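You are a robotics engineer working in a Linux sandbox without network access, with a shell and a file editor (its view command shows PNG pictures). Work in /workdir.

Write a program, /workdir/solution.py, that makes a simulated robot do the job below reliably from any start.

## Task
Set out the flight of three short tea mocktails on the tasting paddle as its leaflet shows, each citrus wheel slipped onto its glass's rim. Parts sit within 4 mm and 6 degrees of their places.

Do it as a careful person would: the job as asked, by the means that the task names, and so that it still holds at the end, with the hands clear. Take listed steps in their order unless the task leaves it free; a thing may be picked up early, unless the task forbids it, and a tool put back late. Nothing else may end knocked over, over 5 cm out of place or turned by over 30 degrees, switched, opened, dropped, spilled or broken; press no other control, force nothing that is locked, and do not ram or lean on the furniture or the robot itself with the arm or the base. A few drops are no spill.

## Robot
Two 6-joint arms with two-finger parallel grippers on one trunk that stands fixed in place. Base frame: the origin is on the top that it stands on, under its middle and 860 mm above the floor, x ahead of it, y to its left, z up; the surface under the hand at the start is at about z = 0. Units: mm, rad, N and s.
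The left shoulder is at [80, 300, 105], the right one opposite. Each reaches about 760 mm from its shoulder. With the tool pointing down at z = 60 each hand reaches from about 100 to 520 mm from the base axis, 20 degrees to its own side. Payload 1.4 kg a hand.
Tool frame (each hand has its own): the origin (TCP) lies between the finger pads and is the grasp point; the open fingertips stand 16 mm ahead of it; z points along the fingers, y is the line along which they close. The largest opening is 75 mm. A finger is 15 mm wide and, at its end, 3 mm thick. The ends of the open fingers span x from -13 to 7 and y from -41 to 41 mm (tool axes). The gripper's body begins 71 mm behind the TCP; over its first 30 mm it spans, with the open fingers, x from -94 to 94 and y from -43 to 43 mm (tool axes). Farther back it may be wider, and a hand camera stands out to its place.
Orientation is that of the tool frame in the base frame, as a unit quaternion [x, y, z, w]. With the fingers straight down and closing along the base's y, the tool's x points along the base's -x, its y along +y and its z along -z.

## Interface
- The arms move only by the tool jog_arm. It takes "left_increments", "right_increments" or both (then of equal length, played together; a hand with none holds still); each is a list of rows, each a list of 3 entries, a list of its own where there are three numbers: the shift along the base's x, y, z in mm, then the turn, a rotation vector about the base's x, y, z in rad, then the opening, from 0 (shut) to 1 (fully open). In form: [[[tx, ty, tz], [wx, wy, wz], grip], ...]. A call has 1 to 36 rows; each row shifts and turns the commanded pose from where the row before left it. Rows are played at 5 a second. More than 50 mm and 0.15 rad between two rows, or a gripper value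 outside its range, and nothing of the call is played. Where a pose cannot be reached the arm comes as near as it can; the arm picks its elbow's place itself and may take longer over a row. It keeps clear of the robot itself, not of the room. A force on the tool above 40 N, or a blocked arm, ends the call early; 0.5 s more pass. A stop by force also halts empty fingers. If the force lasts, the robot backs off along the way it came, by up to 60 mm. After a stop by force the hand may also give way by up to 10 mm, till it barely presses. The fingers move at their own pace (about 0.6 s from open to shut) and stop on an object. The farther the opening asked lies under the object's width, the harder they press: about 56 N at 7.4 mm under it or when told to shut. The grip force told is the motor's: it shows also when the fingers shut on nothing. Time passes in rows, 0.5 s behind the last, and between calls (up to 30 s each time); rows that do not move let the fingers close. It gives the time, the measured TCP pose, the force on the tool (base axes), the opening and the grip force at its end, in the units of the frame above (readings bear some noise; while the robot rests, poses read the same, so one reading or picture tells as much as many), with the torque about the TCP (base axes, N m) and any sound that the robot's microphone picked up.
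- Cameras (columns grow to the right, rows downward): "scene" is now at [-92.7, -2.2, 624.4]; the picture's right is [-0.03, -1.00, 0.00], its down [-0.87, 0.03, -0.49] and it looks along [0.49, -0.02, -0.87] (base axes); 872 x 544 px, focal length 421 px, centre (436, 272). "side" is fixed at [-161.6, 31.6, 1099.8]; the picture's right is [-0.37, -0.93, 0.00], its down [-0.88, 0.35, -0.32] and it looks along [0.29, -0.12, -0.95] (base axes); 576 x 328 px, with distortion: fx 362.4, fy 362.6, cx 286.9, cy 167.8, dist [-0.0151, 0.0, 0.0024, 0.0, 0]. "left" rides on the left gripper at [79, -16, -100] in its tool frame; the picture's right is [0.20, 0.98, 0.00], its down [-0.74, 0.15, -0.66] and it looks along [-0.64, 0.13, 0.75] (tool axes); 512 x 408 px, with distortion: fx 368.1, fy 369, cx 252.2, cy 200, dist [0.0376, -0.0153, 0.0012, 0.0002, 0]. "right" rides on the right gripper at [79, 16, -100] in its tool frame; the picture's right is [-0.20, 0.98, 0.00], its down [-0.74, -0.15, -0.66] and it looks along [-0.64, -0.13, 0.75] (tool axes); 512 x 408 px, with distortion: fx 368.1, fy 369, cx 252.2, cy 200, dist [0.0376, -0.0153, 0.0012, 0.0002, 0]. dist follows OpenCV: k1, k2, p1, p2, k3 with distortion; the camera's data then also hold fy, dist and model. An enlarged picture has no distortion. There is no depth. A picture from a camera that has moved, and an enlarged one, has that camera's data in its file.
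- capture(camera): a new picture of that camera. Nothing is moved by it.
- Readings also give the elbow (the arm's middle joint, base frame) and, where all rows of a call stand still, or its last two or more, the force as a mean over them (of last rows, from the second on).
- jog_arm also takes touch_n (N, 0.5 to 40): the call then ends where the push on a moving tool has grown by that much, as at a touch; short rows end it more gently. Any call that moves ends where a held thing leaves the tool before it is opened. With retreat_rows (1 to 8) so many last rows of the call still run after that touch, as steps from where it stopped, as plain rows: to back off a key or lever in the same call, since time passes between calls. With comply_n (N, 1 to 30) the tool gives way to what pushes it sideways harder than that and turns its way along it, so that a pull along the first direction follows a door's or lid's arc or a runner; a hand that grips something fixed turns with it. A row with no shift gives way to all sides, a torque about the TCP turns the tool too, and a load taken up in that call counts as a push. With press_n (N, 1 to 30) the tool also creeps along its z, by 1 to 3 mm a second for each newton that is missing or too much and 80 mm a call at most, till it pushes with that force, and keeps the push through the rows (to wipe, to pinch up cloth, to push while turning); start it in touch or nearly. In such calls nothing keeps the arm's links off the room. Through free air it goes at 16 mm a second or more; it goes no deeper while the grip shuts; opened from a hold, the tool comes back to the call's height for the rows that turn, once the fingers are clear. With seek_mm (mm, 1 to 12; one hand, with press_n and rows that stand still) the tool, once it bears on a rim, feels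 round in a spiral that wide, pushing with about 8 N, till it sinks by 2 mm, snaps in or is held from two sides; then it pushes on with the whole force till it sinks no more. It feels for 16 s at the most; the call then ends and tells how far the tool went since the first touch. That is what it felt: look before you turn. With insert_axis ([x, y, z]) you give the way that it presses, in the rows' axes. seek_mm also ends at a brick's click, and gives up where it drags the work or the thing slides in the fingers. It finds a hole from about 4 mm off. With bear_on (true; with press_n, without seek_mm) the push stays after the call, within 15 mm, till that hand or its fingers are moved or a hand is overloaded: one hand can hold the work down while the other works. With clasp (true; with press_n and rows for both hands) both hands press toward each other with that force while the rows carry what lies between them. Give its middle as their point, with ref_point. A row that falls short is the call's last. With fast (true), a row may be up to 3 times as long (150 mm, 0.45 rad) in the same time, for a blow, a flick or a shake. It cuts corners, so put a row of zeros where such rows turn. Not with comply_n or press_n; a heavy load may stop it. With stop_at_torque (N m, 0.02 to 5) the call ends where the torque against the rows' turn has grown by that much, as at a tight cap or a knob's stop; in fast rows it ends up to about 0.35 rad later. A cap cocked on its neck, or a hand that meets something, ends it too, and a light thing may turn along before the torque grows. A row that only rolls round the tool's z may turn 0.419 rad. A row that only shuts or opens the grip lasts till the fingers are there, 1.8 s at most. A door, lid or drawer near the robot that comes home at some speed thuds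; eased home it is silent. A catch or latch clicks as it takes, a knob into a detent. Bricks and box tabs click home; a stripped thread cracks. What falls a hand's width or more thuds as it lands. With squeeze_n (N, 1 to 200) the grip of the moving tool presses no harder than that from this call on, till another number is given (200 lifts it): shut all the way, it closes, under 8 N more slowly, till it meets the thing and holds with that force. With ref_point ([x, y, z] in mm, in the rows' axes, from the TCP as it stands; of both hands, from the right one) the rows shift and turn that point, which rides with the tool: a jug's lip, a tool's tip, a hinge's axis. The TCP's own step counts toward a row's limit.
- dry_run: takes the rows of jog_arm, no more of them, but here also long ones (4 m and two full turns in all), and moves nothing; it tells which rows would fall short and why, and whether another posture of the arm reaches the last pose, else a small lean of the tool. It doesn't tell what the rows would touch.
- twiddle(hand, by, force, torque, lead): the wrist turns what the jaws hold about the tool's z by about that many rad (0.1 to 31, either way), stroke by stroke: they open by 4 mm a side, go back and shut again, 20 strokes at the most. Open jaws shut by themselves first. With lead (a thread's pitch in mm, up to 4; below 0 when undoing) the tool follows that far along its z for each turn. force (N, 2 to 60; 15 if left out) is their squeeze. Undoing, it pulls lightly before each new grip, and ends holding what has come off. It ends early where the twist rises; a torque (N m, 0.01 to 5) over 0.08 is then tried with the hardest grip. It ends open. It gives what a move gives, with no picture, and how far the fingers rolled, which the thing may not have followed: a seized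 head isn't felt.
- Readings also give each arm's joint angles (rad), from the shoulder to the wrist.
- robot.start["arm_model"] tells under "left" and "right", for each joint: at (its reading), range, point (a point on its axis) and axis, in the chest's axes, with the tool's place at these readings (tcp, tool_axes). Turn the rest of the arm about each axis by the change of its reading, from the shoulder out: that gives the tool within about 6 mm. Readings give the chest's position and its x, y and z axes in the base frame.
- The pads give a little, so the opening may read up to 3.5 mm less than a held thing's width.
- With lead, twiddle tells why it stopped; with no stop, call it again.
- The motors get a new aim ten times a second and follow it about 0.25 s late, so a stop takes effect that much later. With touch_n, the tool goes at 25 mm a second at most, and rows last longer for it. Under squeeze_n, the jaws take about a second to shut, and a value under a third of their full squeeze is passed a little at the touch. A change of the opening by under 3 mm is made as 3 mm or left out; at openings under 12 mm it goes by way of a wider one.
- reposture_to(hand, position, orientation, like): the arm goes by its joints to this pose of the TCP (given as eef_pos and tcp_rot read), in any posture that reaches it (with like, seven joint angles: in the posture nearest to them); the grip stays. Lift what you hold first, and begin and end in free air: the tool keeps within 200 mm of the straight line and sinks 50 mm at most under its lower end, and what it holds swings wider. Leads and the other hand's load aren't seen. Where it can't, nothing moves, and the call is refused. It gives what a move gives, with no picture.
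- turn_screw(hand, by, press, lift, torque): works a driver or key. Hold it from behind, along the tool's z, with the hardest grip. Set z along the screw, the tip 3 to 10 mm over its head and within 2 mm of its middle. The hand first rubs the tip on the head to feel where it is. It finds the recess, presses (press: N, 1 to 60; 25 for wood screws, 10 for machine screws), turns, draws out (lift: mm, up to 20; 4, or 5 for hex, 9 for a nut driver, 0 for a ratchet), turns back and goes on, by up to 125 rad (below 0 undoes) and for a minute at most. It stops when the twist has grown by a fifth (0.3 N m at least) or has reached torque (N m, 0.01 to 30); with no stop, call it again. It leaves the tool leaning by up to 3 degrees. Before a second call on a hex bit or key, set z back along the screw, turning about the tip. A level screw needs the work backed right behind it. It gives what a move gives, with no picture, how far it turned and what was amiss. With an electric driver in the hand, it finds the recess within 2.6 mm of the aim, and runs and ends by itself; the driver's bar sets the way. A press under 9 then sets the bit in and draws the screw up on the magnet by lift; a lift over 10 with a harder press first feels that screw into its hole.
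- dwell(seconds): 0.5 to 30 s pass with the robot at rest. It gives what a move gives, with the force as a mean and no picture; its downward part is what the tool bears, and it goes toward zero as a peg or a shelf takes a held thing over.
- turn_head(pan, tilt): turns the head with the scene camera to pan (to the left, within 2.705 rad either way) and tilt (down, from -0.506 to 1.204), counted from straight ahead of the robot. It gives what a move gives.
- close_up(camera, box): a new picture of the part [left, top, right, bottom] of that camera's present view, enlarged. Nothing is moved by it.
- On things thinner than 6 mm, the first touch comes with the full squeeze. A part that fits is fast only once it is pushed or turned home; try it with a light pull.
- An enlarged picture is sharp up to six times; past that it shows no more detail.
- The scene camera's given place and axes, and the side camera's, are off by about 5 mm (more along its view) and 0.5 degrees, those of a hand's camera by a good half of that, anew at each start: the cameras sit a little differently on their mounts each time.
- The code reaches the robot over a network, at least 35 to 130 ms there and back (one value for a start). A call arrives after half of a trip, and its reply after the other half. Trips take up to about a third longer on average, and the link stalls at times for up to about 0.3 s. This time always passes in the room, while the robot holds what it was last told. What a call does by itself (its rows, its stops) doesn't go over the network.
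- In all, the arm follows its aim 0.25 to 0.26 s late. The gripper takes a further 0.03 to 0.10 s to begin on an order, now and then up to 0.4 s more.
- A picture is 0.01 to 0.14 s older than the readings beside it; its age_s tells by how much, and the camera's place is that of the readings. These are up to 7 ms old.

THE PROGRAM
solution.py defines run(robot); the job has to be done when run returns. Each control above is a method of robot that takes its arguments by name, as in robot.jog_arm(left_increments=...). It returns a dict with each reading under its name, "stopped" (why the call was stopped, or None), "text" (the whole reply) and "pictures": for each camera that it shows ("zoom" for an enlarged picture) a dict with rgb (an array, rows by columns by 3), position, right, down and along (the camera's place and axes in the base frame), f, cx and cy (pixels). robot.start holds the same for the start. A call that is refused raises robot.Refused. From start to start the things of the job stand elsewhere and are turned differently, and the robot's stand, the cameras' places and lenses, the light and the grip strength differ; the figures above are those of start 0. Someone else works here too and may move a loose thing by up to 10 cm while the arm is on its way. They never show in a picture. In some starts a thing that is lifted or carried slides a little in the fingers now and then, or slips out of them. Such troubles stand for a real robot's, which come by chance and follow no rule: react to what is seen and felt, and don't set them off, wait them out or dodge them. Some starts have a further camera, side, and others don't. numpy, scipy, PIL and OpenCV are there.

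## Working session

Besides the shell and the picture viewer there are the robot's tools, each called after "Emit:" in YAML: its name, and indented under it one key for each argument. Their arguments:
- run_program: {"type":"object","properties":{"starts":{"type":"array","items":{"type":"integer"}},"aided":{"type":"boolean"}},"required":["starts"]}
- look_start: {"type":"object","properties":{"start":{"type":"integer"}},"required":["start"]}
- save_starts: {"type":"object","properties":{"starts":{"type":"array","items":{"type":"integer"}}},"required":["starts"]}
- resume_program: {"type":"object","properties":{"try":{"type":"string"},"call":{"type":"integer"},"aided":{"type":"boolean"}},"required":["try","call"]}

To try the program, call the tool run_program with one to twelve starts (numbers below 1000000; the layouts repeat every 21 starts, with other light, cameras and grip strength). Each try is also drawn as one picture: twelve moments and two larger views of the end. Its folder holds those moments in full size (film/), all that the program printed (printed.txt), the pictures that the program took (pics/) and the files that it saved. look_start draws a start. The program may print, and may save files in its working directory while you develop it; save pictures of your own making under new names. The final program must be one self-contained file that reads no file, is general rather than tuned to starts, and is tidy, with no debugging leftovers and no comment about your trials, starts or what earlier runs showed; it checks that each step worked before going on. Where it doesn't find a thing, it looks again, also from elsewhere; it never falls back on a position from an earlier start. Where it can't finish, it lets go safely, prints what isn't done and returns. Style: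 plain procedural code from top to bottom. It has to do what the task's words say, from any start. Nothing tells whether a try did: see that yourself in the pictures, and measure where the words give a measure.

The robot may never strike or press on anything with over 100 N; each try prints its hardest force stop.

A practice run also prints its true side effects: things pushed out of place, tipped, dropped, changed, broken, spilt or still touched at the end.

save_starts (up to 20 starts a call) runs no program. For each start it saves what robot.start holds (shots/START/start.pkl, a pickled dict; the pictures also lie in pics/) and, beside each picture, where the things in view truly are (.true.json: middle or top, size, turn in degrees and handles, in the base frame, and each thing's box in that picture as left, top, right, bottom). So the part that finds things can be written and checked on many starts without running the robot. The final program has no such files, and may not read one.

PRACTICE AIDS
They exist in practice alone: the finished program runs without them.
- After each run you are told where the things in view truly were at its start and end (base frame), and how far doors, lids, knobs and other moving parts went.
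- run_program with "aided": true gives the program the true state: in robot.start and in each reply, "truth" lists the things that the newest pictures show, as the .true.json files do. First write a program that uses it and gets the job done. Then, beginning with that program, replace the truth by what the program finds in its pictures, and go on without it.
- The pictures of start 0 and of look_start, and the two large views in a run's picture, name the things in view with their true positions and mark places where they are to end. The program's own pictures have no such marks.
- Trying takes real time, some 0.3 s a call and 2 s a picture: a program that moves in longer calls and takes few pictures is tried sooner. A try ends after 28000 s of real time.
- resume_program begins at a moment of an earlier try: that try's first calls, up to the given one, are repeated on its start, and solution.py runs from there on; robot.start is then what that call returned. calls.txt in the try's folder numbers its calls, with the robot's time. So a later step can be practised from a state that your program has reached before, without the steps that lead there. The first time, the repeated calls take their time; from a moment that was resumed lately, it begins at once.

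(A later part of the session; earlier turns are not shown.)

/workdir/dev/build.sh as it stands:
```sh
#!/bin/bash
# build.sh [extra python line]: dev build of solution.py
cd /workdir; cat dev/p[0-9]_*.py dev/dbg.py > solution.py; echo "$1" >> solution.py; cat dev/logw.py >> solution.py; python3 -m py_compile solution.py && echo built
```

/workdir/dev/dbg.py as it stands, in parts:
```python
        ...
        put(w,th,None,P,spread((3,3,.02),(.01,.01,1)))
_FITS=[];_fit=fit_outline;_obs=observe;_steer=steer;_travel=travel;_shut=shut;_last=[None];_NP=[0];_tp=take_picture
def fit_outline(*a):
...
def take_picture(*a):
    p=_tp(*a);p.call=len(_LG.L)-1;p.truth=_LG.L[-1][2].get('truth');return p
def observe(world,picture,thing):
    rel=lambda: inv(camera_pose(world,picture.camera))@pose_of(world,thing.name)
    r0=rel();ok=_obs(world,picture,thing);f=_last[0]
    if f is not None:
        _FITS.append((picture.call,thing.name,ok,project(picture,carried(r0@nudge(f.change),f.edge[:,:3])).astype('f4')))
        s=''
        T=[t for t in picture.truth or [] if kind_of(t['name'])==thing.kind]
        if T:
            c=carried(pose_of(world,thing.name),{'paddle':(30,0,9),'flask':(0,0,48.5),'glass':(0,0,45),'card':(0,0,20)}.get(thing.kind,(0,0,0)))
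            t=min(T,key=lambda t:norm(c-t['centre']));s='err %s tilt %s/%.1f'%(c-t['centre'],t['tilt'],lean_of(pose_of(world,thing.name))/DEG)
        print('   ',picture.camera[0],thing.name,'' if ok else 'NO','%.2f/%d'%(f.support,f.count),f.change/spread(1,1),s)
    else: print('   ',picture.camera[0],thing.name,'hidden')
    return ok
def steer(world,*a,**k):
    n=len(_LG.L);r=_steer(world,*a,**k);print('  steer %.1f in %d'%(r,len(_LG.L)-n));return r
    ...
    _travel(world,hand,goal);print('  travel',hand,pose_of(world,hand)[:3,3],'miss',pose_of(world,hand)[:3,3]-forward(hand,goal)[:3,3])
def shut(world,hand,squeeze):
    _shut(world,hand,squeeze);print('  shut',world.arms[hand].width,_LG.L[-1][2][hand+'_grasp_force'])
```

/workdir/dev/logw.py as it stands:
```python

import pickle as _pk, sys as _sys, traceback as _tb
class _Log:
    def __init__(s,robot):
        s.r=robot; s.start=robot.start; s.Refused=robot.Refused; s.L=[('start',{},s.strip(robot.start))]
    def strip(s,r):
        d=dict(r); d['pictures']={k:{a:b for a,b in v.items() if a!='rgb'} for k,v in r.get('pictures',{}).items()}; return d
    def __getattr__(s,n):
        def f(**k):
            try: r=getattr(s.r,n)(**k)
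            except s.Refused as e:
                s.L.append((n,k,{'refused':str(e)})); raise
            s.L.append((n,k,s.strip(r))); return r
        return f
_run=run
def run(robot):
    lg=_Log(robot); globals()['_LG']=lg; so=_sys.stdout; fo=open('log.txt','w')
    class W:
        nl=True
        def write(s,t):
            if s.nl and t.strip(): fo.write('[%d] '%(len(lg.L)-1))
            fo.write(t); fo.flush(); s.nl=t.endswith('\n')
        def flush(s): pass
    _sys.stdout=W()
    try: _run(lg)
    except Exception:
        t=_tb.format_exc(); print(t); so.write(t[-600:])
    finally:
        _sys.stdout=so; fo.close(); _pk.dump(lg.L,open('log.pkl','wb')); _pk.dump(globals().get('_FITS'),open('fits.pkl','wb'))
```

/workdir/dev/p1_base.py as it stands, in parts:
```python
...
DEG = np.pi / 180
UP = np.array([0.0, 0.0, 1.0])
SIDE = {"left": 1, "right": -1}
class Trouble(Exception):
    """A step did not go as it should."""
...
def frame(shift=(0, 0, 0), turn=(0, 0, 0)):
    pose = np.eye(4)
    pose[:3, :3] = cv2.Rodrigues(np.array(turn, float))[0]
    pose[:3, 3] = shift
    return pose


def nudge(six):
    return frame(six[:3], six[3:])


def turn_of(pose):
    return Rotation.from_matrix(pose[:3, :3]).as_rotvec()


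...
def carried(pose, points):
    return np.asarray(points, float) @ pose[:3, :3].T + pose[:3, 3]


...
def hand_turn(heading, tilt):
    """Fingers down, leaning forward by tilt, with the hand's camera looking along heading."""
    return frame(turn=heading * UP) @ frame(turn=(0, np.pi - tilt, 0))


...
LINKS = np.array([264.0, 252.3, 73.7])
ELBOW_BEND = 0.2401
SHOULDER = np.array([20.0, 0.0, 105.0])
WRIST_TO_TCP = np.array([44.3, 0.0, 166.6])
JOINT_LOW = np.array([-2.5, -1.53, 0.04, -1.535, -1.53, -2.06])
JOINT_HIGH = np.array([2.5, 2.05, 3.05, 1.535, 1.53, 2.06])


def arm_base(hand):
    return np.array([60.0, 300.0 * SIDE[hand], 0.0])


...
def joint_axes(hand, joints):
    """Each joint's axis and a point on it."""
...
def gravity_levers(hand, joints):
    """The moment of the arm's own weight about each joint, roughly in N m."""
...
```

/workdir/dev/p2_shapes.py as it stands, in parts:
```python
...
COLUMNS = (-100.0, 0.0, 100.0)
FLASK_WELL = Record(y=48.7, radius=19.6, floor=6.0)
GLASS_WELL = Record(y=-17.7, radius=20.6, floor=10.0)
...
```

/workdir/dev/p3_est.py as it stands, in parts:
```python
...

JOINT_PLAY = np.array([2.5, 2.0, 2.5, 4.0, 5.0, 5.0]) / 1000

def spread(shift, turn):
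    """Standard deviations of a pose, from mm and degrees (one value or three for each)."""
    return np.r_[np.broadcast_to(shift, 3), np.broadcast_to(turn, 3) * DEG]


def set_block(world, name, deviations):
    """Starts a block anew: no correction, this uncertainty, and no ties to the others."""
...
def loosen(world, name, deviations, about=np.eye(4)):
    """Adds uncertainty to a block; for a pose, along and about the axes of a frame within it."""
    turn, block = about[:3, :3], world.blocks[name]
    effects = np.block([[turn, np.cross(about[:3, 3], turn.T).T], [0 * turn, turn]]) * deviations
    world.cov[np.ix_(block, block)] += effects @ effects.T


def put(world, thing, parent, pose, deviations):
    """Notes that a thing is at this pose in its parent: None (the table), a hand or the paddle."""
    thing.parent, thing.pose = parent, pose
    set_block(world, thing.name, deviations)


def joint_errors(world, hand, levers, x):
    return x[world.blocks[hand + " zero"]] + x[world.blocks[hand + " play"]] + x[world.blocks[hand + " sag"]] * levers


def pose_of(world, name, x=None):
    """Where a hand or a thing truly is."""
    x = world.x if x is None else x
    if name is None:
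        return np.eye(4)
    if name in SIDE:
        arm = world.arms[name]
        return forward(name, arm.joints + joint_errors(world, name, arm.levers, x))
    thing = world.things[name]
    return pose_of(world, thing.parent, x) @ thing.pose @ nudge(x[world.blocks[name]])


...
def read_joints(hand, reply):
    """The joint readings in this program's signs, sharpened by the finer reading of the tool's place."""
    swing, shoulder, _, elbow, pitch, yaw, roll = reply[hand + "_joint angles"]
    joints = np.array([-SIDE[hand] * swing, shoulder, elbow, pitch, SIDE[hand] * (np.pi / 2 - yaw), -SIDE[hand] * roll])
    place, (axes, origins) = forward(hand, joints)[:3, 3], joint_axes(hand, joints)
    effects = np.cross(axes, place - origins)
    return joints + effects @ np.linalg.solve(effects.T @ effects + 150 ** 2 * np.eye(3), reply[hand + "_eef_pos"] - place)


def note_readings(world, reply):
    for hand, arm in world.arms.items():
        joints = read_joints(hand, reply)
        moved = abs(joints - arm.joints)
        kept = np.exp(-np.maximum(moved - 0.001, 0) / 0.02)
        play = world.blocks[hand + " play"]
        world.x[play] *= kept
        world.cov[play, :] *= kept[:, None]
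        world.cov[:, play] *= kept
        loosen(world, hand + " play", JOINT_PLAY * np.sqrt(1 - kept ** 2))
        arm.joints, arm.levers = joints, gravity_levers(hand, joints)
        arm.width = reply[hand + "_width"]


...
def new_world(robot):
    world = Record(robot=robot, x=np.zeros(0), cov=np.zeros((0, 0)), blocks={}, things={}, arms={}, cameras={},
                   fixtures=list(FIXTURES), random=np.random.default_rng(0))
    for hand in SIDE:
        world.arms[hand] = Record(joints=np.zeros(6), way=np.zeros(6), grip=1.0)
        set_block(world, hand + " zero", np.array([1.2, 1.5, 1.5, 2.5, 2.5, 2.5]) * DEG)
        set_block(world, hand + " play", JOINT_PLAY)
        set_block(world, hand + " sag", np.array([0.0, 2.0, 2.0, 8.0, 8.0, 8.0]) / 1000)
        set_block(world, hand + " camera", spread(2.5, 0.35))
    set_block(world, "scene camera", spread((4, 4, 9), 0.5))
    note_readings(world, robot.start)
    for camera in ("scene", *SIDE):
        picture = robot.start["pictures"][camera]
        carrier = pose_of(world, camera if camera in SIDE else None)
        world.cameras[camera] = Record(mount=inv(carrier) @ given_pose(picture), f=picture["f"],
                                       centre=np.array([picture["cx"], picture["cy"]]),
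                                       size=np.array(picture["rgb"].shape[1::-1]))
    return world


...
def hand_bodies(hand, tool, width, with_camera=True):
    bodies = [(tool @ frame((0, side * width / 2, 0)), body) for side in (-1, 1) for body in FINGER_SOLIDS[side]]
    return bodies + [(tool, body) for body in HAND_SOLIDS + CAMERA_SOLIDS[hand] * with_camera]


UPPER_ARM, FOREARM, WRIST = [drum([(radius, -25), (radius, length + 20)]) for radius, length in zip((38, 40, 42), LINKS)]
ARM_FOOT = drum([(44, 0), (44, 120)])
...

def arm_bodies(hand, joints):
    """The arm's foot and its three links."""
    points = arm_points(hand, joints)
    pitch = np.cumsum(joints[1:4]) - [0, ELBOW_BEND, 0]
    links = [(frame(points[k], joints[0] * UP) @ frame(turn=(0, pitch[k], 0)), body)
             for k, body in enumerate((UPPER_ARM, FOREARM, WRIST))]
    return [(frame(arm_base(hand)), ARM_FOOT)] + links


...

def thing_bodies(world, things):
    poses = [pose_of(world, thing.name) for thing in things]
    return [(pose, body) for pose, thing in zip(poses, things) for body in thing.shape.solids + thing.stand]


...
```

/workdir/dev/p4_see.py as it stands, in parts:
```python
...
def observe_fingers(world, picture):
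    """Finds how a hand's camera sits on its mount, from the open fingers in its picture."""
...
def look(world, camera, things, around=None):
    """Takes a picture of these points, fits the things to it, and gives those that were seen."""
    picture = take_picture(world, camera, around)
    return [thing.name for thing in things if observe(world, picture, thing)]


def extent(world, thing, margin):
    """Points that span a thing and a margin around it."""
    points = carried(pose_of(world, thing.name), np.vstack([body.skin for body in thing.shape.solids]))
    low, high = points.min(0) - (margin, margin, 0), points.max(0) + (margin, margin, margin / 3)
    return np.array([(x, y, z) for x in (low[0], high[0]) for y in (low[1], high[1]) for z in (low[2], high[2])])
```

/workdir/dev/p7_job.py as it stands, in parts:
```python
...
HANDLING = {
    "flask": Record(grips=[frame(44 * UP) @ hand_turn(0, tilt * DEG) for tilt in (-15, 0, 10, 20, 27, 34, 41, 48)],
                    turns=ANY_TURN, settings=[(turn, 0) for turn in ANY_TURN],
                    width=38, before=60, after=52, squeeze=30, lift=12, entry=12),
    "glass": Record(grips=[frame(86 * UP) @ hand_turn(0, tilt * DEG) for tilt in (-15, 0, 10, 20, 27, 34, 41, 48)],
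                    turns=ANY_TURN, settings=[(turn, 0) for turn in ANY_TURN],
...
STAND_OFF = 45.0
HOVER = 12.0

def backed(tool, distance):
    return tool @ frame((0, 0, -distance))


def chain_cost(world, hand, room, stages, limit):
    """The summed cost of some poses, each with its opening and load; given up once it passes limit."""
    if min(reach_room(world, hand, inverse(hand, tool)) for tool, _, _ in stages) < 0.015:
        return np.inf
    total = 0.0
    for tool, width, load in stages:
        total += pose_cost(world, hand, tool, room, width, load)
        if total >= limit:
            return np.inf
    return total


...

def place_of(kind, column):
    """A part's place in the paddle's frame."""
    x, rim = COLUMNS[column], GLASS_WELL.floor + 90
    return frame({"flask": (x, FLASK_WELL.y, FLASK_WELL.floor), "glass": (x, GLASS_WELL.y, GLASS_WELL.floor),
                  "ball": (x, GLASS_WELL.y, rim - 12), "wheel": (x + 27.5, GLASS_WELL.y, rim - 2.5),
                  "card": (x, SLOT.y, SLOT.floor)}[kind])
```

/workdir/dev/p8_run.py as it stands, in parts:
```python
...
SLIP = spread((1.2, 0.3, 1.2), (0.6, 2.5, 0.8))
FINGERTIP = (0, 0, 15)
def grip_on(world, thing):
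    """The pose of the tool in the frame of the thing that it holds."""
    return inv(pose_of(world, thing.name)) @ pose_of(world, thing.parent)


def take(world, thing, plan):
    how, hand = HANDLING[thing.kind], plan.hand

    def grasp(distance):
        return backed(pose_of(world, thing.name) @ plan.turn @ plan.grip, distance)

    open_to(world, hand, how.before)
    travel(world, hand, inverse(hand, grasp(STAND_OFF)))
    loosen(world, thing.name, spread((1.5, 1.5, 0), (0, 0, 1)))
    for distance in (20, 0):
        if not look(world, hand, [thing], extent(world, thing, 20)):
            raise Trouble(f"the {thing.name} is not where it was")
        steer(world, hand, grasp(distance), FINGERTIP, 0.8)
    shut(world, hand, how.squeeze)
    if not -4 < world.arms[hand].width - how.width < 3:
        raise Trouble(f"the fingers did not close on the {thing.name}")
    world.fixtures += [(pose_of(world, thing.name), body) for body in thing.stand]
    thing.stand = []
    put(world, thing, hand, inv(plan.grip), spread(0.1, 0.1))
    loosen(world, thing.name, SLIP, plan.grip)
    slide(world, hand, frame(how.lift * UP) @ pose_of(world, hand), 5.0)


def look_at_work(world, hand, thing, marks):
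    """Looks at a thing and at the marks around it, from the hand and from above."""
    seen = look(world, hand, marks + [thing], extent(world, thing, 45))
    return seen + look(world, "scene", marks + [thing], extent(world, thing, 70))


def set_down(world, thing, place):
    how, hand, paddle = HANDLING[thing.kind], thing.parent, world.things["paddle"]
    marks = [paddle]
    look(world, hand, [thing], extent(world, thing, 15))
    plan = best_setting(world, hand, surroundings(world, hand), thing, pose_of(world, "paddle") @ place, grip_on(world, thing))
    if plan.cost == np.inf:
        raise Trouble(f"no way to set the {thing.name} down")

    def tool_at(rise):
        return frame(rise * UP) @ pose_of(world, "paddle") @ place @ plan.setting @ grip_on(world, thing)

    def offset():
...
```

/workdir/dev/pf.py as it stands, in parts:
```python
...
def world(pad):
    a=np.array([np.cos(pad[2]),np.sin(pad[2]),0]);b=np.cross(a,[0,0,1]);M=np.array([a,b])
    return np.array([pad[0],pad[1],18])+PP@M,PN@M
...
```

```bash
cd /workdir
python3 - <<'E'
import re
s=open('dev/p1_base.py').read()
a=s.index('def arm_base(hand)')
s=s[:a]+'''FEET = {hand: frame((60, 300 * side, 0)) for hand, side in SIDE.items()}


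def arm_points(foot, joints):
    """The shoulder, the elbow and the two joints of the wrist, of an arm whose foot has this pose."""
    pitch = np.cumsum(joints[1:4]) - [0, ELBOW_BEND, 0]
    steps = LINKS[:, None] * np.array([np.sin(pitch), np.zeros(3), np.cos(pitch)]).T
    return carried(foot @ frame(turn=joints[0] * UP), np.cumsum(np.vstack([SHOULDER, steps]), 0))


def forward(foot, joints):
    pose = (foot @ frame(turn=joints[0] * UP) @ frame(turn=(0, joints[1:4].sum(), 0))
            @ frame(turn=(joints[4], 0, 0)) @ frame(turn=joints[5] * UP))
    pose[:3, 3] = arm_points(foot, joints)[3] + pose[:3, :3] @ WRIST_TO_TCP
    return pose


def inverse(foot, tool):
    """The joint angles for a pose of the tool; not numbers where the arm is too short."""
    tool = inv(foot) @ tool
    wrist = carried(tool, -WRIST_TO_TCP)
    swing = np.arctan2(wrist[1], wrist[0])
    rest = frame(turn=-swing * UP) @ tool
    pitch = np.arctan2(rest[0, 2], rest[2, 2]) % (2 * np.pi)
    out = np.hypot(wrist[0], wrist[1]) - SHOULDER[0] - LINKS[2] * np.sin(pitch)
    rise = wrist[2] - SHOULDER[2] - LINKS[2] * np.cos(pitch)
    cosine = (out ** 2 + rise ** 2 - LINKS[0] ** 2 - LINKS[1] ** 2) / (2 * LINKS[0] * LINKS[1])
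    bend = np.arccos(cosine) if abs(cosine) < 0.97 else np.nan
    shoulder = np.arctan2(out, rise) - np.arctan2(LINKS[1] * np.sin(bend), LINKS[0] + LINKS[1] * np.cos(bend))
    elbow = bend + ELBOW_BEND
    return np.array([swing, shoulder, elbow, pitch - shoulder - elbow,
                     -np.arcsin(np.clip(rest[1, 2], -1, 1)), np.arctan2(rest[1, 0], rest[1, 1])])


def joint_room(joints):
    """How far the nearest joint is from its limit; negative where the pose is out of reach."""
    return -1.0 if np.isnan(joints).any() else np.minimum(joints - JOINT_LOW, JOINT_HIGH - joints).min()


'''
s=s.replace("JOINT_HIGH = np.array([2.5, 2.05, 3.05, 1.535, 1.53, 2.06])\n\n\nFEET","JOINT_HIGH = np.array([2.5, 2.05, 3.05, 1.535, 1.53, 2.06])\nFEET")
open('dev/p1_base.py','w').write(s)

s=open('dev/p3_est.py').read()
s=s.replace("JOINT_PLAY = np.array([2.5, 2.0, 2.5, 4.0, 5.0, 5.0]) / 1000","JOINT_PLAY = np.array([3.0, 3.5, 3.0, 5.0, 6.0, 6.0]) / 1000")
a=s.index('def joint_errors');b=s.index('def pose_of')
s=s[:a]+'''def arm_model(world, hand, x=None):
    """Where an arm's foot truly stands, and what has to be added to its joints' readings."""
    x = world.x if x is None else x
    return Record(hand=hand, foot=FEET[hand] @ nudge(x[world.blocks[hand + " foot"]]),
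                  errors=x[world.blocks[hand + " zero"]] + x[world.blocks[hand + " play"]])


'''+s[b:]
s=s.replace('''        arm = world.arms[name]
        return forward(name, arm.joints + joint_errors(world, name, arm.levers, x))
''','''        model = arm_model(world, name, x)
        return forward(model.foot, world.arms[name].joints + model.errors)
''')
s=s.replace('''    place, (axes, origins) = forward(hand, joints)[:3, 3], joint_axes(hand, joints)
    effects = np.cross(axes, place - origins)
''','''    place = forward(FEET[hand], joints)[:3, 3]
    effects = np.array([forward(FEET[hand], joints + step)[:3, 3] - place for step in np.eye(6) / 1000]) * 1000
''')
s=s.replace("arm.joints, arm.levers = joints, gravity_levers(hand, joints)\n        arm.width = reply[hand + \"_width\"]","arm.joints, arm.width = joints, reply[hand + \"_width\"]")
s=s.replace("Record(joints=np.zeros(6), way=np.zeros(6), grip=1.0)","Record(joints=np.zeros(6), grip=1.0)")
s=s.replace('''set_block(world, hand + " sag", np.array([0.0, 2.0, 2.0, 8.0, 8.0, 8.0]) / 1000)''','''set_block(world, hand + " foot", spread((9, 9, 3), (0.7, 0.7, 0)))''')
s=s.replace('spread(2.5, 0.35))','spread(2.7, 0.35))')
a=s.index('def arm_bodies');b=s.index('def thing_bodies')
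s=s[:a]+'''def arm_bodies(foot, joints):
    """The arm's foot and its three links."""
    points = arm_points(foot, joints)
    pitch = np.cumsum(joints[1:4]) - [0, ELBOW_BEND, 0]
    return [(foot, ARM_FOOT)] + [(frame(points[k], joints[0] * UP) @ frame(turn=(0, pitch[k], 0)), body)
                                 for k, body in enumerate((UPPER_ARM, FOREARM, WRIST))]


def robot_bodies(world, hand, with_camera=True):
    model, arm = arm_model(world, hand), world.arms[hand]
    return arm_bodies(model.foot, arm.joints + model.errors) + hand_bodies(hand, pose_of(world, hand), arm.width, with_camera)


'''+s[b:]
open('dev/p3_est.py','w').write(s)
s=open('dev/p2_shapes.py').read()
s=s.replace("FLASK_WELL = Record(y=48.7, radius=19.6, floor=6.0)","FLASK_WELL = Record(y=48.7, radius=19.6, floor=8.0)")
open('dev/p2_shapes.py','w').write(s)
E
cat > dev/p5_move.py <<'E'
# ---------------------------------------------------------------- moving

FULL_OPENING = 75.0


def jog(world, hand, steps, rests=0, **options):
    """Plays steps of six numbers, then rests for some rows."""
    steps, grip = list(steps) + [np.zeros(6)] * rests, world.arms[hand].grip
    for first in range(0, len(steps), 36):
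        rows = [[step[:3].tolist(), step[3:].tolist(), grip] for step in steps[first:first + 36]]
        reply = world.robot.jog_arm(**{hand + "_increments": rows}, **options)
        note_readings(world, reply)
        if reply["stopped"]:
            raise Trouble(f"the {hand} arm was stopped: {reply['stopped']}")


def open_to(world, hand, width):
    world.arms[hand].grip = width / FULL_OPENING
    jog(world, hand, [], 3)


def shut(world, hand, squeeze):
    world.arms[hand].grip = 0.0
    jog(world, hand, [], 6, squeeze_n=squeeze)


def steps_between(poses):
    return np.array([np.r_[b[:3, 3] - a[:3, 3], turn_of(b @ inv(a))] for a, b in zip(poses, poses[1:])])


def joints_for(model, tool):
    """The joint readings at which the tool truly has this pose."""
    return inverse(model.foot, tool) - model.errors


def tool_at(model, joints):
    return forward(model.foot, joints + model.errors)


def follow(world, hand, path, pace):
    """Moves through these joint readings, at about pace mm a row."""
    path = [world.arms[hand].joints] + path
    aims = path[:1]
    for start, end in zip(path, path[1:]):
        steps = steps_between([forward(FEET[hand], joints) for joints in np.linspace(start, end, 9)])
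        count = int(8 * max(norm(steps[:, :3], axis=1).max(), 250 * norm(steps[:, 3:], axis=1).max()) / pace) + 1
        aims += list(np.linspace(start, end, count + 1)[1:])
    jog(world, hand, steps_between([forward(FEET[hand], aim) for aim in aims]), 1)


def glide(world, hand, goal, point, way, stride, tolerance=None, turning=False):
    """Moves a point that rides with the tool along a way, to where it is with the tool at goal.

    The joints jump where they turn back but run true while they keep going, so the move is made
    in short strides that each take out a share of the drift. It ends early where it is blocked.
    Gives how far the point still is from its place, along the way and aside of it.
    """
    target, asked, first = carried(goal, point), 0.0, None
    for _ in range(40):
        tool = pose_of(world, hand)
        at = carried(tool, point)
        ahead = (target - at) @ way
        aside = target - at - ahead * way
        first = ahead if first is None else first
        if ahead < 0.8 and (tolerance is None or norm(aside) < tolerance) or asked - (first - ahead) > 7:
            break
        advance = np.clip(ahead, 0, stride / (1 + norm(aside) / 3))
        turn = turn_of(goal @ inv(tool))
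        turn = 0.4 * turn * (turning and norm(turn) > 0.8 * DEG) / max(1, norm(turn) / 0.1)
        moved = frame(at + advance * way + 0.6 * aside / max(1, norm(aside) / 8), turn) @ frame(-at) @ tool
        step = steps_between([joints_pose(world, hand, pose) for pose in (tool, moved)])
        jog(world, hand, step)
        asked += advance
    return ahead, norm(aside)


def joints_pose(world, hand, tool):
    """The pose that the robot reads where the tool truly has this one."""
    joints = joints_for(arm_model(world, hand), tool)
    if np.isnan(joints).any():
        raise Trouble(f"the {hand} arm is too short")
    return forward(FEET[hand], joints)


# ---------------------------------------------------------------- keeping clear

def packed(bodies):
    return Record(planes=[(body.planes @ inv(pose)).T for pose, body in bodies],
                  middles=np.array([carried(pose, body.middle) for pose, body in bodies]),
                  radii=np.array([body.radius for _, body in bodies]))


def surroundings(world, hand, without=None):
    """An arm's model, with all that it has to keep clear of while the other arm is parked."""
    things = [thing for thing in world.things.values() if thing is not without and thing.parent != hand]
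    bodies = thing_bodies(world, things) + world.fixtures + [(foot, ARM_FOOT) for name, foot in FEET.items() if name != hand]
    if without is not None:
        bodies += [(pose_of(world, without.name), body) for body in without.stand]
    model = arm_model(world, hand)
    model.room = packed(bodies)
    return model


def gaps(movers, room, most=30.0):
    """For each body in the room, how near the movers come to it."""
    found = np.full(len(room.radii), most)
    for pose, mover in movers:
        middle, points = carried(pose, mover.middle), carried(pose, mover.skin)
        for index in np.flatnonzero(norm(room.middles - middle, axis=1) - room.radii - mover.radius < found):
            planes = room.planes[index]
            if (middle @ planes[:3] + planes[3]).max() - mover.radius < found[index]:
                found[index] = min(found[index], (points @ planes[:3] + planes[3]).max(1).min())
    return found


def arm_gaps(model, joints, width, load=()):
    """The gaps around an arm, its hand and its load; the load is given in the tool's frame."""
    tool, links = tool_at(model, joints), arm_bodies(model.foot, joints + model.errors)
    movers = hand_bodies(model.hand, tool, width) + [(tool @ pose, body) for pose, body in load]
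    return np.r_[gaps(movers + links[2:], model.room), gaps(movers, packed(links[:2]))]


def pose_cost(model, joints, width, load):
    """How tight and how awkward a posture is; infinite where it touches something."""
    found = arm_gaps(model, joints, width, load)
    if found.min() < 0.5:
        return np.inf
    slant = np.arccos(-tool_at(model, joints)[2, 2]) - 10 * DEG
    return (3 * np.exp(-found[found < 30] / 4).sum() + np.exp(-joint_room(joints) / 0.05)
            + 0.1 * np.square(joints[4:]).sum() + 1.2 * slant ** 2)


def raised(model, joints, height, inward=0.0, tilt=0.0):
    """Joint readings with the tool moved to a height and toward the arm's foot, leaning forward as it must."""
    tool, out = tool_at(model, joints), np.array([np.cos(joints[0]), np.sin(joints[0]), 0])
    place = np.r_[tool[:2, 3] - inward * out[:2], max(height, tool[2, 3])]
    for more in np.arange(0, 70, 5) * DEG:
        found = joints_for(model, frame(place, (tilt + more) * np.cross(out, UP)) @ frame(turn=turn_of(tool)))
        if joint_room(found) > 0.03:
            return found
    return joints


def shortfall(model, path, width, load, limit):
    """By how much a path comes nearer to things than it should; more room is asked away from its ends."""
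    ends = [(tool_at(model, joints)[:3, 3], arm_gaps(model, joints, width, load).min()) for joints in (path[0], path[-1])]
    worst = 0.0
    for start, end in zip(path, path[1:]):
        for joints in np.linspace(start, end, int(abs(end - start) @ (25, 25, 20, 12, 10, 6)) + 2)[1:]:
            place = tool_at(model, joints)[:3, 3]
            wanted = min([24.0] + [gap - 1.5 + 0.12 * norm(place - at) for at, gap in ends])
            worst = max(worst, wanted - arm_gaps(model, joints, width, load).min())
            if worst >= limit:
                return worst
    return worst


def travel(world, hand, goal):
    """Takes the arm to these joint readings, up and over all that stands on the table."""
    start, model, width = world.arms[hand].joints, surroundings(world, hand), world.arms[hand].width
    held = [thing for thing in world.things.values() if thing.parent == hand]
    load = [(inv(pose_of(world, hand)) @ pose, body) for pose, body in thing_bodies(world, held)]
    best, least = None, 8.0
    for attempt in range(300):
        height = (0, 140, 170, 200, 230, 260)[attempt] if attempt < 6 else world.random.uniform(120, 300)
        sides = []
        for joints in (start, goal):
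            inward, tilt, early = (0, 0, 0) if attempt < 6 else world.random.uniform((-40, -0.2, 0), (100, 0.4, 1))
            halfway = (tool_at(model, joints)[2, 3] + height) / 2
            sides.append([joints, raised(model, joints, halfway, early * inward, early * tilt),
                          raised(model, joints, height, inward, tilt)])
        path = sides[0] + sides[1][::-1]
        short = shortfall(model, path, width, load, least)
        if short < least:
            best, least = path, short
        if least <= attempt / 40:
            break
    if best is None:
        raise Trouble(f"no clear way for the {hand} arm")
    follow(world, hand, best[1:], 18.0 if held else 28.0)


def parked(hand, swing=125 * DEG):
    """Joint readings with the hand drawn in and raised, swung to the arm's own side."""
    return np.r_[swing * SIDE[hand], inverse(np.eye(4), frame((260, 0, 230)) @ hand_turn(0, 25 * DEG))[1:]]


def park(world, hand):
    if abs(world.arms[hand].joints - parked(hand)).max() > 0.2:
        travel(world, hand, parked(hand))


E
python3 - <<'E'
s=open('/workdir/dev/p7_job.py').read()
a=s.index('def chain_cost');b=s.index('def place_of')
s=s[:a]+'''def chain_cost(model, stages, limit):
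    """The summed cost of some poses, each with its opening and load; given up once it passes limit."""
    postures = [joints_for(model, tool) for tool, _, _ in stages]
    if min(joint_room(joints) for joints in postures) < 0.025:
        return np.inf
    total = 0.0
    for joints, (_, width, load) in zip(postures, stages):
        total += pose_cost(model, joints, width, load)
        if total >= limit:
            return np.inf
    return total


def best_taking(model, thing, source, grip):
    """The cheapest turn of a grip about a thing at source."""
    how, best = HANDLING[thing.kind], Record(cost=np.inf)
    for turn in how.turns:
        tool = source @ turn @ grip
        stages = [(tool, how.before, ()), (backed(tool, STAND_OFF / 2), how.before, ()),
                  (backed(tool, STAND_OFF), how.before, ()), (frame(how.lift * UP) @ tool, how.width, ())]
        cost = chain_cost(model, stages, best.cost)
        if cost < best.cost:
            best = Record(cost=cost, hand=model.hand, turn=turn, grip=grip)
    return best


def best_setting(model, thing, place, grip):
    """The cheapest way to set a thing down at place, with the tool at grip on it."""
    how, best = HANDLING[thing.kind], Record(cost=np.inf)
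    load = [(inv(grip), body) for body in thing.shape.solids]
    for setting, extra in how.settings:
        tool = place @ setting @ grip
        stages = [(tool, how.after, ()), (backed(tool, 15), how.after, ()), (backed(tool, 30), how.after, ()),
                  (frame((how.entry + HOVER) * UP) @ tool, how.width, load)]
        cost = extra + chain_cost(model, stages, best.cost - extra)
        if cost < best.cost:
            best = Record(cost=cost, setting=setting)
    return best


def best_carry(world, thing, source, place):
    """The hand and the grip that suit both the taking at source and the setting down at place."""
    best = Record(cost=np.inf)
    for hand in SIDE:
        model = surroundings(world, hand, thing)
        for grip in HANDLING[thing.kind].grips:
            taking = best_taking(model, thing, source, grip)
            if taking.cost < best.cost:
                taking.cost += best_setting(model, thing, place, grip).cost
                best = taking if taking.cost < best.cost else best
    return best


'''+s[b:]
s=s.replace("lift=12, entry=12),\n    \"glass\"","lift=12, entry=10),\n    \"glass\"").replace("HOVER = 12.0","HOVER = 16.0")
open('/workdir/dev/p7_job.py','w').write(s)
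s=open('/workdir/dev/p8_run.py').read()
a=s.index('def take(');b=s.index('STEPS = ')
s=s[:a]+'''def take(world, thing, plan):
    how, hand = HANDLING[thing.kind], plan.hand

    def grasp(distance):
        return backed(pose_of(world, thing.name) @ plan.turn @ plan.grip, distance)

    def sight():
        if not look(world, hand, [thing], extent(world, thing, 30)):
            raise Trouble(f"the {thing.name} is not where it was")

    open_to(world, hand, how.before)
    model = arm_model(world, hand)
    travel(world, hand, raised(model, joints_for(model, grasp(STAND_OFF)), 145, 15))
    loosen(world, thing.name, spread((1.5, 1.5, 0), (0, 0, 1)))
    sight()
    travel(world, hand, joints_for(arm_model(world, hand), grasp(STAND_OFF)))
    for distance, tolerance in ((20, 1.2), (0, None)):
        sight()
        glide(world, hand, grasp(distance), FINGERTIP, grasp(0)[:3, 2], 5.0, tolerance, turning=distance > 0)
    shut(world, hand, how.squeeze)
    if not -4 < world.arms[hand].width - how.width < 3:
        raise Trouble(f"the fingers did not close on the {thing.name}")
    world.fixtures += [(pose_of(world, thing.name), body) for body in thing.stand]
    thing.stand = []
    put(world, thing, hand, inv(plan.grip), spread(0.1, 0.1))
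    loosen(world, thing.name, SLIP, plan.grip)
    glide(world, hand, frame(how.lift * UP) @ pose_of(world, hand), FINGERTIP, UP, 4.0)


def look_at_work(world, hand, thing, marks):
    """Looks at a thing and at the marks around it, from the hand and from above."""
    seen = look(world, hand, marks + [thing], extent(world, thing, 70))
    return seen + look(world, "scene", marks + [thing], extent(world, thing, 70))


def set_down(world, thing, place):
    how, hand, paddle = HANDLING[thing.kind], thing.parent, world.things["paddle"]
    marks = [paddle]
    look(world, hand, [thing], extent(world, thing, 15))
    plan = best_setting(surroundings(world, hand), thing, pose_of(world, "paddle") @ place, grip_on(world, thing))
    if plan.cost == np.inf:
        raise Trouble(f"no way to set the {thing.name} down")

    def above(rise):
        return frame(rise * UP) @ pose_of(world, "paddle") @ place @ plan.setting @ grip_on(world, thing)

    def offset():
        return (inv(pose_of(world, "paddle") @ place) @ pose_of(world, thing.name))[:3, 3]

    def origin():
        return inv(grip_on(world, thing))[:3, 3]

    travel(world, hand, joints_for(arm_model(world, hand), above(how.entry + HOVER)))
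    loosen(world, thing.name, SLIP, grip_on(world, thing))
    for attempt in range(5):
        look_at_work(world, hand, thing, marks)
        print('  offset', offset())
        if attempt and norm(offset()[:2]) < 1.0:
            break
        glide(world, hand, above(how.entry + 5), origin(), -UP, 2.0, 0.6, turning=not attempt)
    glide(world, hand, above(0), origin(), -UP, 2.0)
    print('  down', offset())
    loosen(world, thing.name, SLIP, grip_on(world, thing))
    look_at_work(world, hand, thing, marks)
    print('  seat', offset())
    open_to(world, hand, how.after)
    put(world, thing, "paddle", place @ frame(-51 * UP * (thing.kind == "ball")), spread(2, 2))
    tool = pose_of(world, hand)
    glide(world, hand, backed(tool, 30), FINGERTIP, -tool[:3, 2], 5.0)
    look_at_work(world, hand, thing, marks)
    print('  left', world.x[world.blocks[thing.name]] / spread(1, 1))


def calibrate(world, hand):
    """Learns the arm's errors by looking at the paddle from several sides."""
    middle, foot = pose_of(world, "paddle")[:3, 3], FEET[hand][:3, 3]
    bearing = np.arctan2(*(middle - foot)[1::-1])
    for swing, reach, tilt in ((0, 300, 10), (0.45, 320, 10), (-0.75, 300, 20)):
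        out = bearing - SIDE[hand] * swing
        place = foot + (reach * np.cos(out), reach * np.sin(out), 165)
        tool = frame(place) @ hand_turn(np.arctan2(*(middle - place)[1::-1]), tilt * DEG)
        model = arm_model(world, hand)
        travel(world, hand, raised(model, joints_for(model, tool), 165))
        picture = take_picture(world, hand)
        observe_fingers(world, picture)
        observe(world, picture, world.things["paddle"])


'''+s[b:]
open('/workdir/dev/p8_run.py','w').write(s)
s=open('/workdir/dev/dbg.py').read()
s=s.replace("_steer=steer","_glide=glide")
a=s.index('def steer');b=s.index('def shut')
s=s[:a]+'''def glide(world,*a,**k):
    n=len(_LG.L);r=_glide(world,*a,**k);print('  glide %.1f %.1f in %d'%(*r,len(_LG.L)-n));return r
def travel(world,hand,goal):
    _travel(world,hand,goal);print('  travel',hand,pose_of(world,hand)[:3,3],'miss',pose_of(world,hand)[:3,3]-tool_at(arm_model(world,hand),goal)[:3,3])
'''+s[b:]
s=s.replace("    else: print('   ',picture.camera[0],thing.name,'hidden')","    elif picture.call>8: print('   ',picture.camera[0],thing.name,'hidden')")
s=s.replace("        print('   ',picture.camera[0],thing.name,'' if ok","        if picture.call>8 or not ok: print('   ',picture.camera[0],thing.name,'' if ok")
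open('/workdir/dev/dbg.py','w').write(s)
E
dev/build.sh "ONLY=('flask','glass','ball','wheel','card')"
```

```text
built
```

Emit:
run_program:
  starts: [0]
  aided: true

```text
start 0: the program ran to its end; ended at 121 s after 55 calls; force stops 0; side effects: flight flask red is still touched; picture: runs/012_start0/film.png
truly, at the start (base frame, mm): tasting paddle middle [332.0, -9.0, 9.0], turned -92.0 degrees; small tulip glass middle [400.0, 229.0, 45.0], turned -12.0 degrees; ice ball middle [319.0, 243.0, 15.0], turned 102.0 degrees; orange wheel middle [335.0, -280.0, 27.0], turned -88.0 degrees; red mocktail flask middle [66.0, -104.0, 49.0], turned 22.0 degrees; red name card middle [460.0, 15.0, 26.0], turned -90.0 degrees; small tulip glass middle [317.0, 351.0, 45.0], turned -83.0 degrees; ice ball middle [382.0, 454.0, 15.0], turned -25.0 degrees; lemon wheel middle [219.0, -285.0, 27.0], turned -88.0 degrees; yellow mocktail flask middle [268.0, -449.0, 49.0], turned 3.0 degrees; yellow name card middle [459.0, -61.0, 26.0], turned -90.0 degrees; small tulip glass middle [398.0, 318.0, 45.0], turned -80.0 degrees; ice ball middle [107.0, 103.0, 15.0], turned 100.0 degrees; lime wheel middle [277.0, -283.0, 27.0], turned -88.0 degrees; green mocktail flask middle [446.0, -297.0, 49.0], turned 177.0 degrees; green name card middle [460.0, 91.0, 26.0], turned -90.0 degrees
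truly, at the end (base frame, mm): tasting paddle middle [332.0, -9.0, 9.0], turned -92.0 degrees; small tulip glass middle [400.0, 229.0, 45.0], turned -12.0 degrees; ice ball middle [319.0, 243.0, 15.0], turned 102.0 degrees; orange wheel middle [335.0, -280.0, 27.0], turned -88.0 degrees; red mocktail flask middle [387.0, 114.0, 81.0], turned 50.0 degrees; red name card middle [460.0, 15.0, 26.0], turned -90.0 degrees; small tulip glass middle [317.0, 351.0, 45.0], turned -83.0 degrees; ice ball middle [382.0, 454.0, 15.0], turned -25.0 degrees; lemon wheel middle [219.0, -285.0, 27.0], turned -88.0 degrees; yellow mocktail flask middle [268.0, -449.0, 49.0], turned 3.0 degrees; yellow name card middle [459.0, -61.0, 26.0], turned -90.0 degrees; small tulip glass middle [398.0, 318.0, 45.0], turned -80.0 degrees; ice ball middle [107.0, 103.0, 15.0], turned 100.0 degrees; lime wheel middle [277.0, -283.0, 27.0], turned -88.0 degrees; green mocktail flask middle [446.0, -297.0, 49.0], turned 177.0 degrees; green name card middle [460.0, 91.0, 26.0], turned -90.0 degrees
    ~~~~~^^^^^^^^^^^^^^^^^^^^^^^^^^^^^^^^^^^^^^^^^^^^^^^^^^^^^^^^^^^^^^^^^^^^^^^^^^^^^^^^^
  File "solution.py", line 1146, in glide
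    n=len(_LG.L);r=_glide(world,*a,**k);print('  glide %.1f %.1f in %d'%(*r,len(_LG.L)-n));return r
                   ~~~~~~^^^^^^^^^^^^^^
  File "solution.py", line 742, in glide
    step = steps_between([joints_pose(world, hand, pose) for pose in (tool, moved)])
                          ~~~~~~~~~~~^^^^^^^^^^^^^^^^^^^
  File "solution.py", line 752, in joints_pose
    raise Trouble(f"the {hand} arm is too short")
<run_path>.Trouble: the right arm is too short
```

```bash
cd /workdir; ls dev runs; wc -l dev/*.py; cat dev/build.sh
```

```text
dev:
build.sh
dbg.py
e5.py
e6.py
e7.py
exp1.py
exp2.py
exp3.py
exp4.py
expc.py
kin.py
logw.py
mont.py
mv.py
off.py
ov.py
p1_base.py
p2_shapes.py
p3_est.py
p4_see.py
p5_move.py
p6_find.py
p7_job.py
p8_run.py
pf.py
tl.py

runs:
002_start0
003_start14
004_start0
005_start0
005_start4
005_start9
006_start0
007_start0
008_start0
009_start0
009_start9
010_start9
011_start0
012_start0
   41 dev/dbg.py
   27 dev/e5.py
   22 dev/e6.py
   16 dev/e7.py
   27 dev/exp1.py
   27 dev/exp2.py
   22 dev/exp3.py
   23 dev/exp4.py
   19 dev/expc.py
   36 dev/kin.py
   29 dev/logw.py
    9 dev/mont.py
   15 dev/mv.py
   49 dev/off.py
   15 dev/ov.py
  114 dev/p1_base.py
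  195 dev/p2_shapes.py
  175 dev/p3_est.py
  187 dev/p4_see.py
  192 dev/p5_move.py
   20 dev/p6_find.py
  101 dev/p7_job.py
  125 dev/p8_run.py
   61 dev/pf.py
   30 dev/tl.py
 1577 total
#!/bin/bash
# build.sh [extra python line]: dev build of solution.py
cd /workdir; cat dev/p[0-9]_*.py dev/dbg.py > solution.py; echo "$1" >> solution.py; cat dev/logw.py >> solution.py; python3 -m py_compile solution.py && echo built
```

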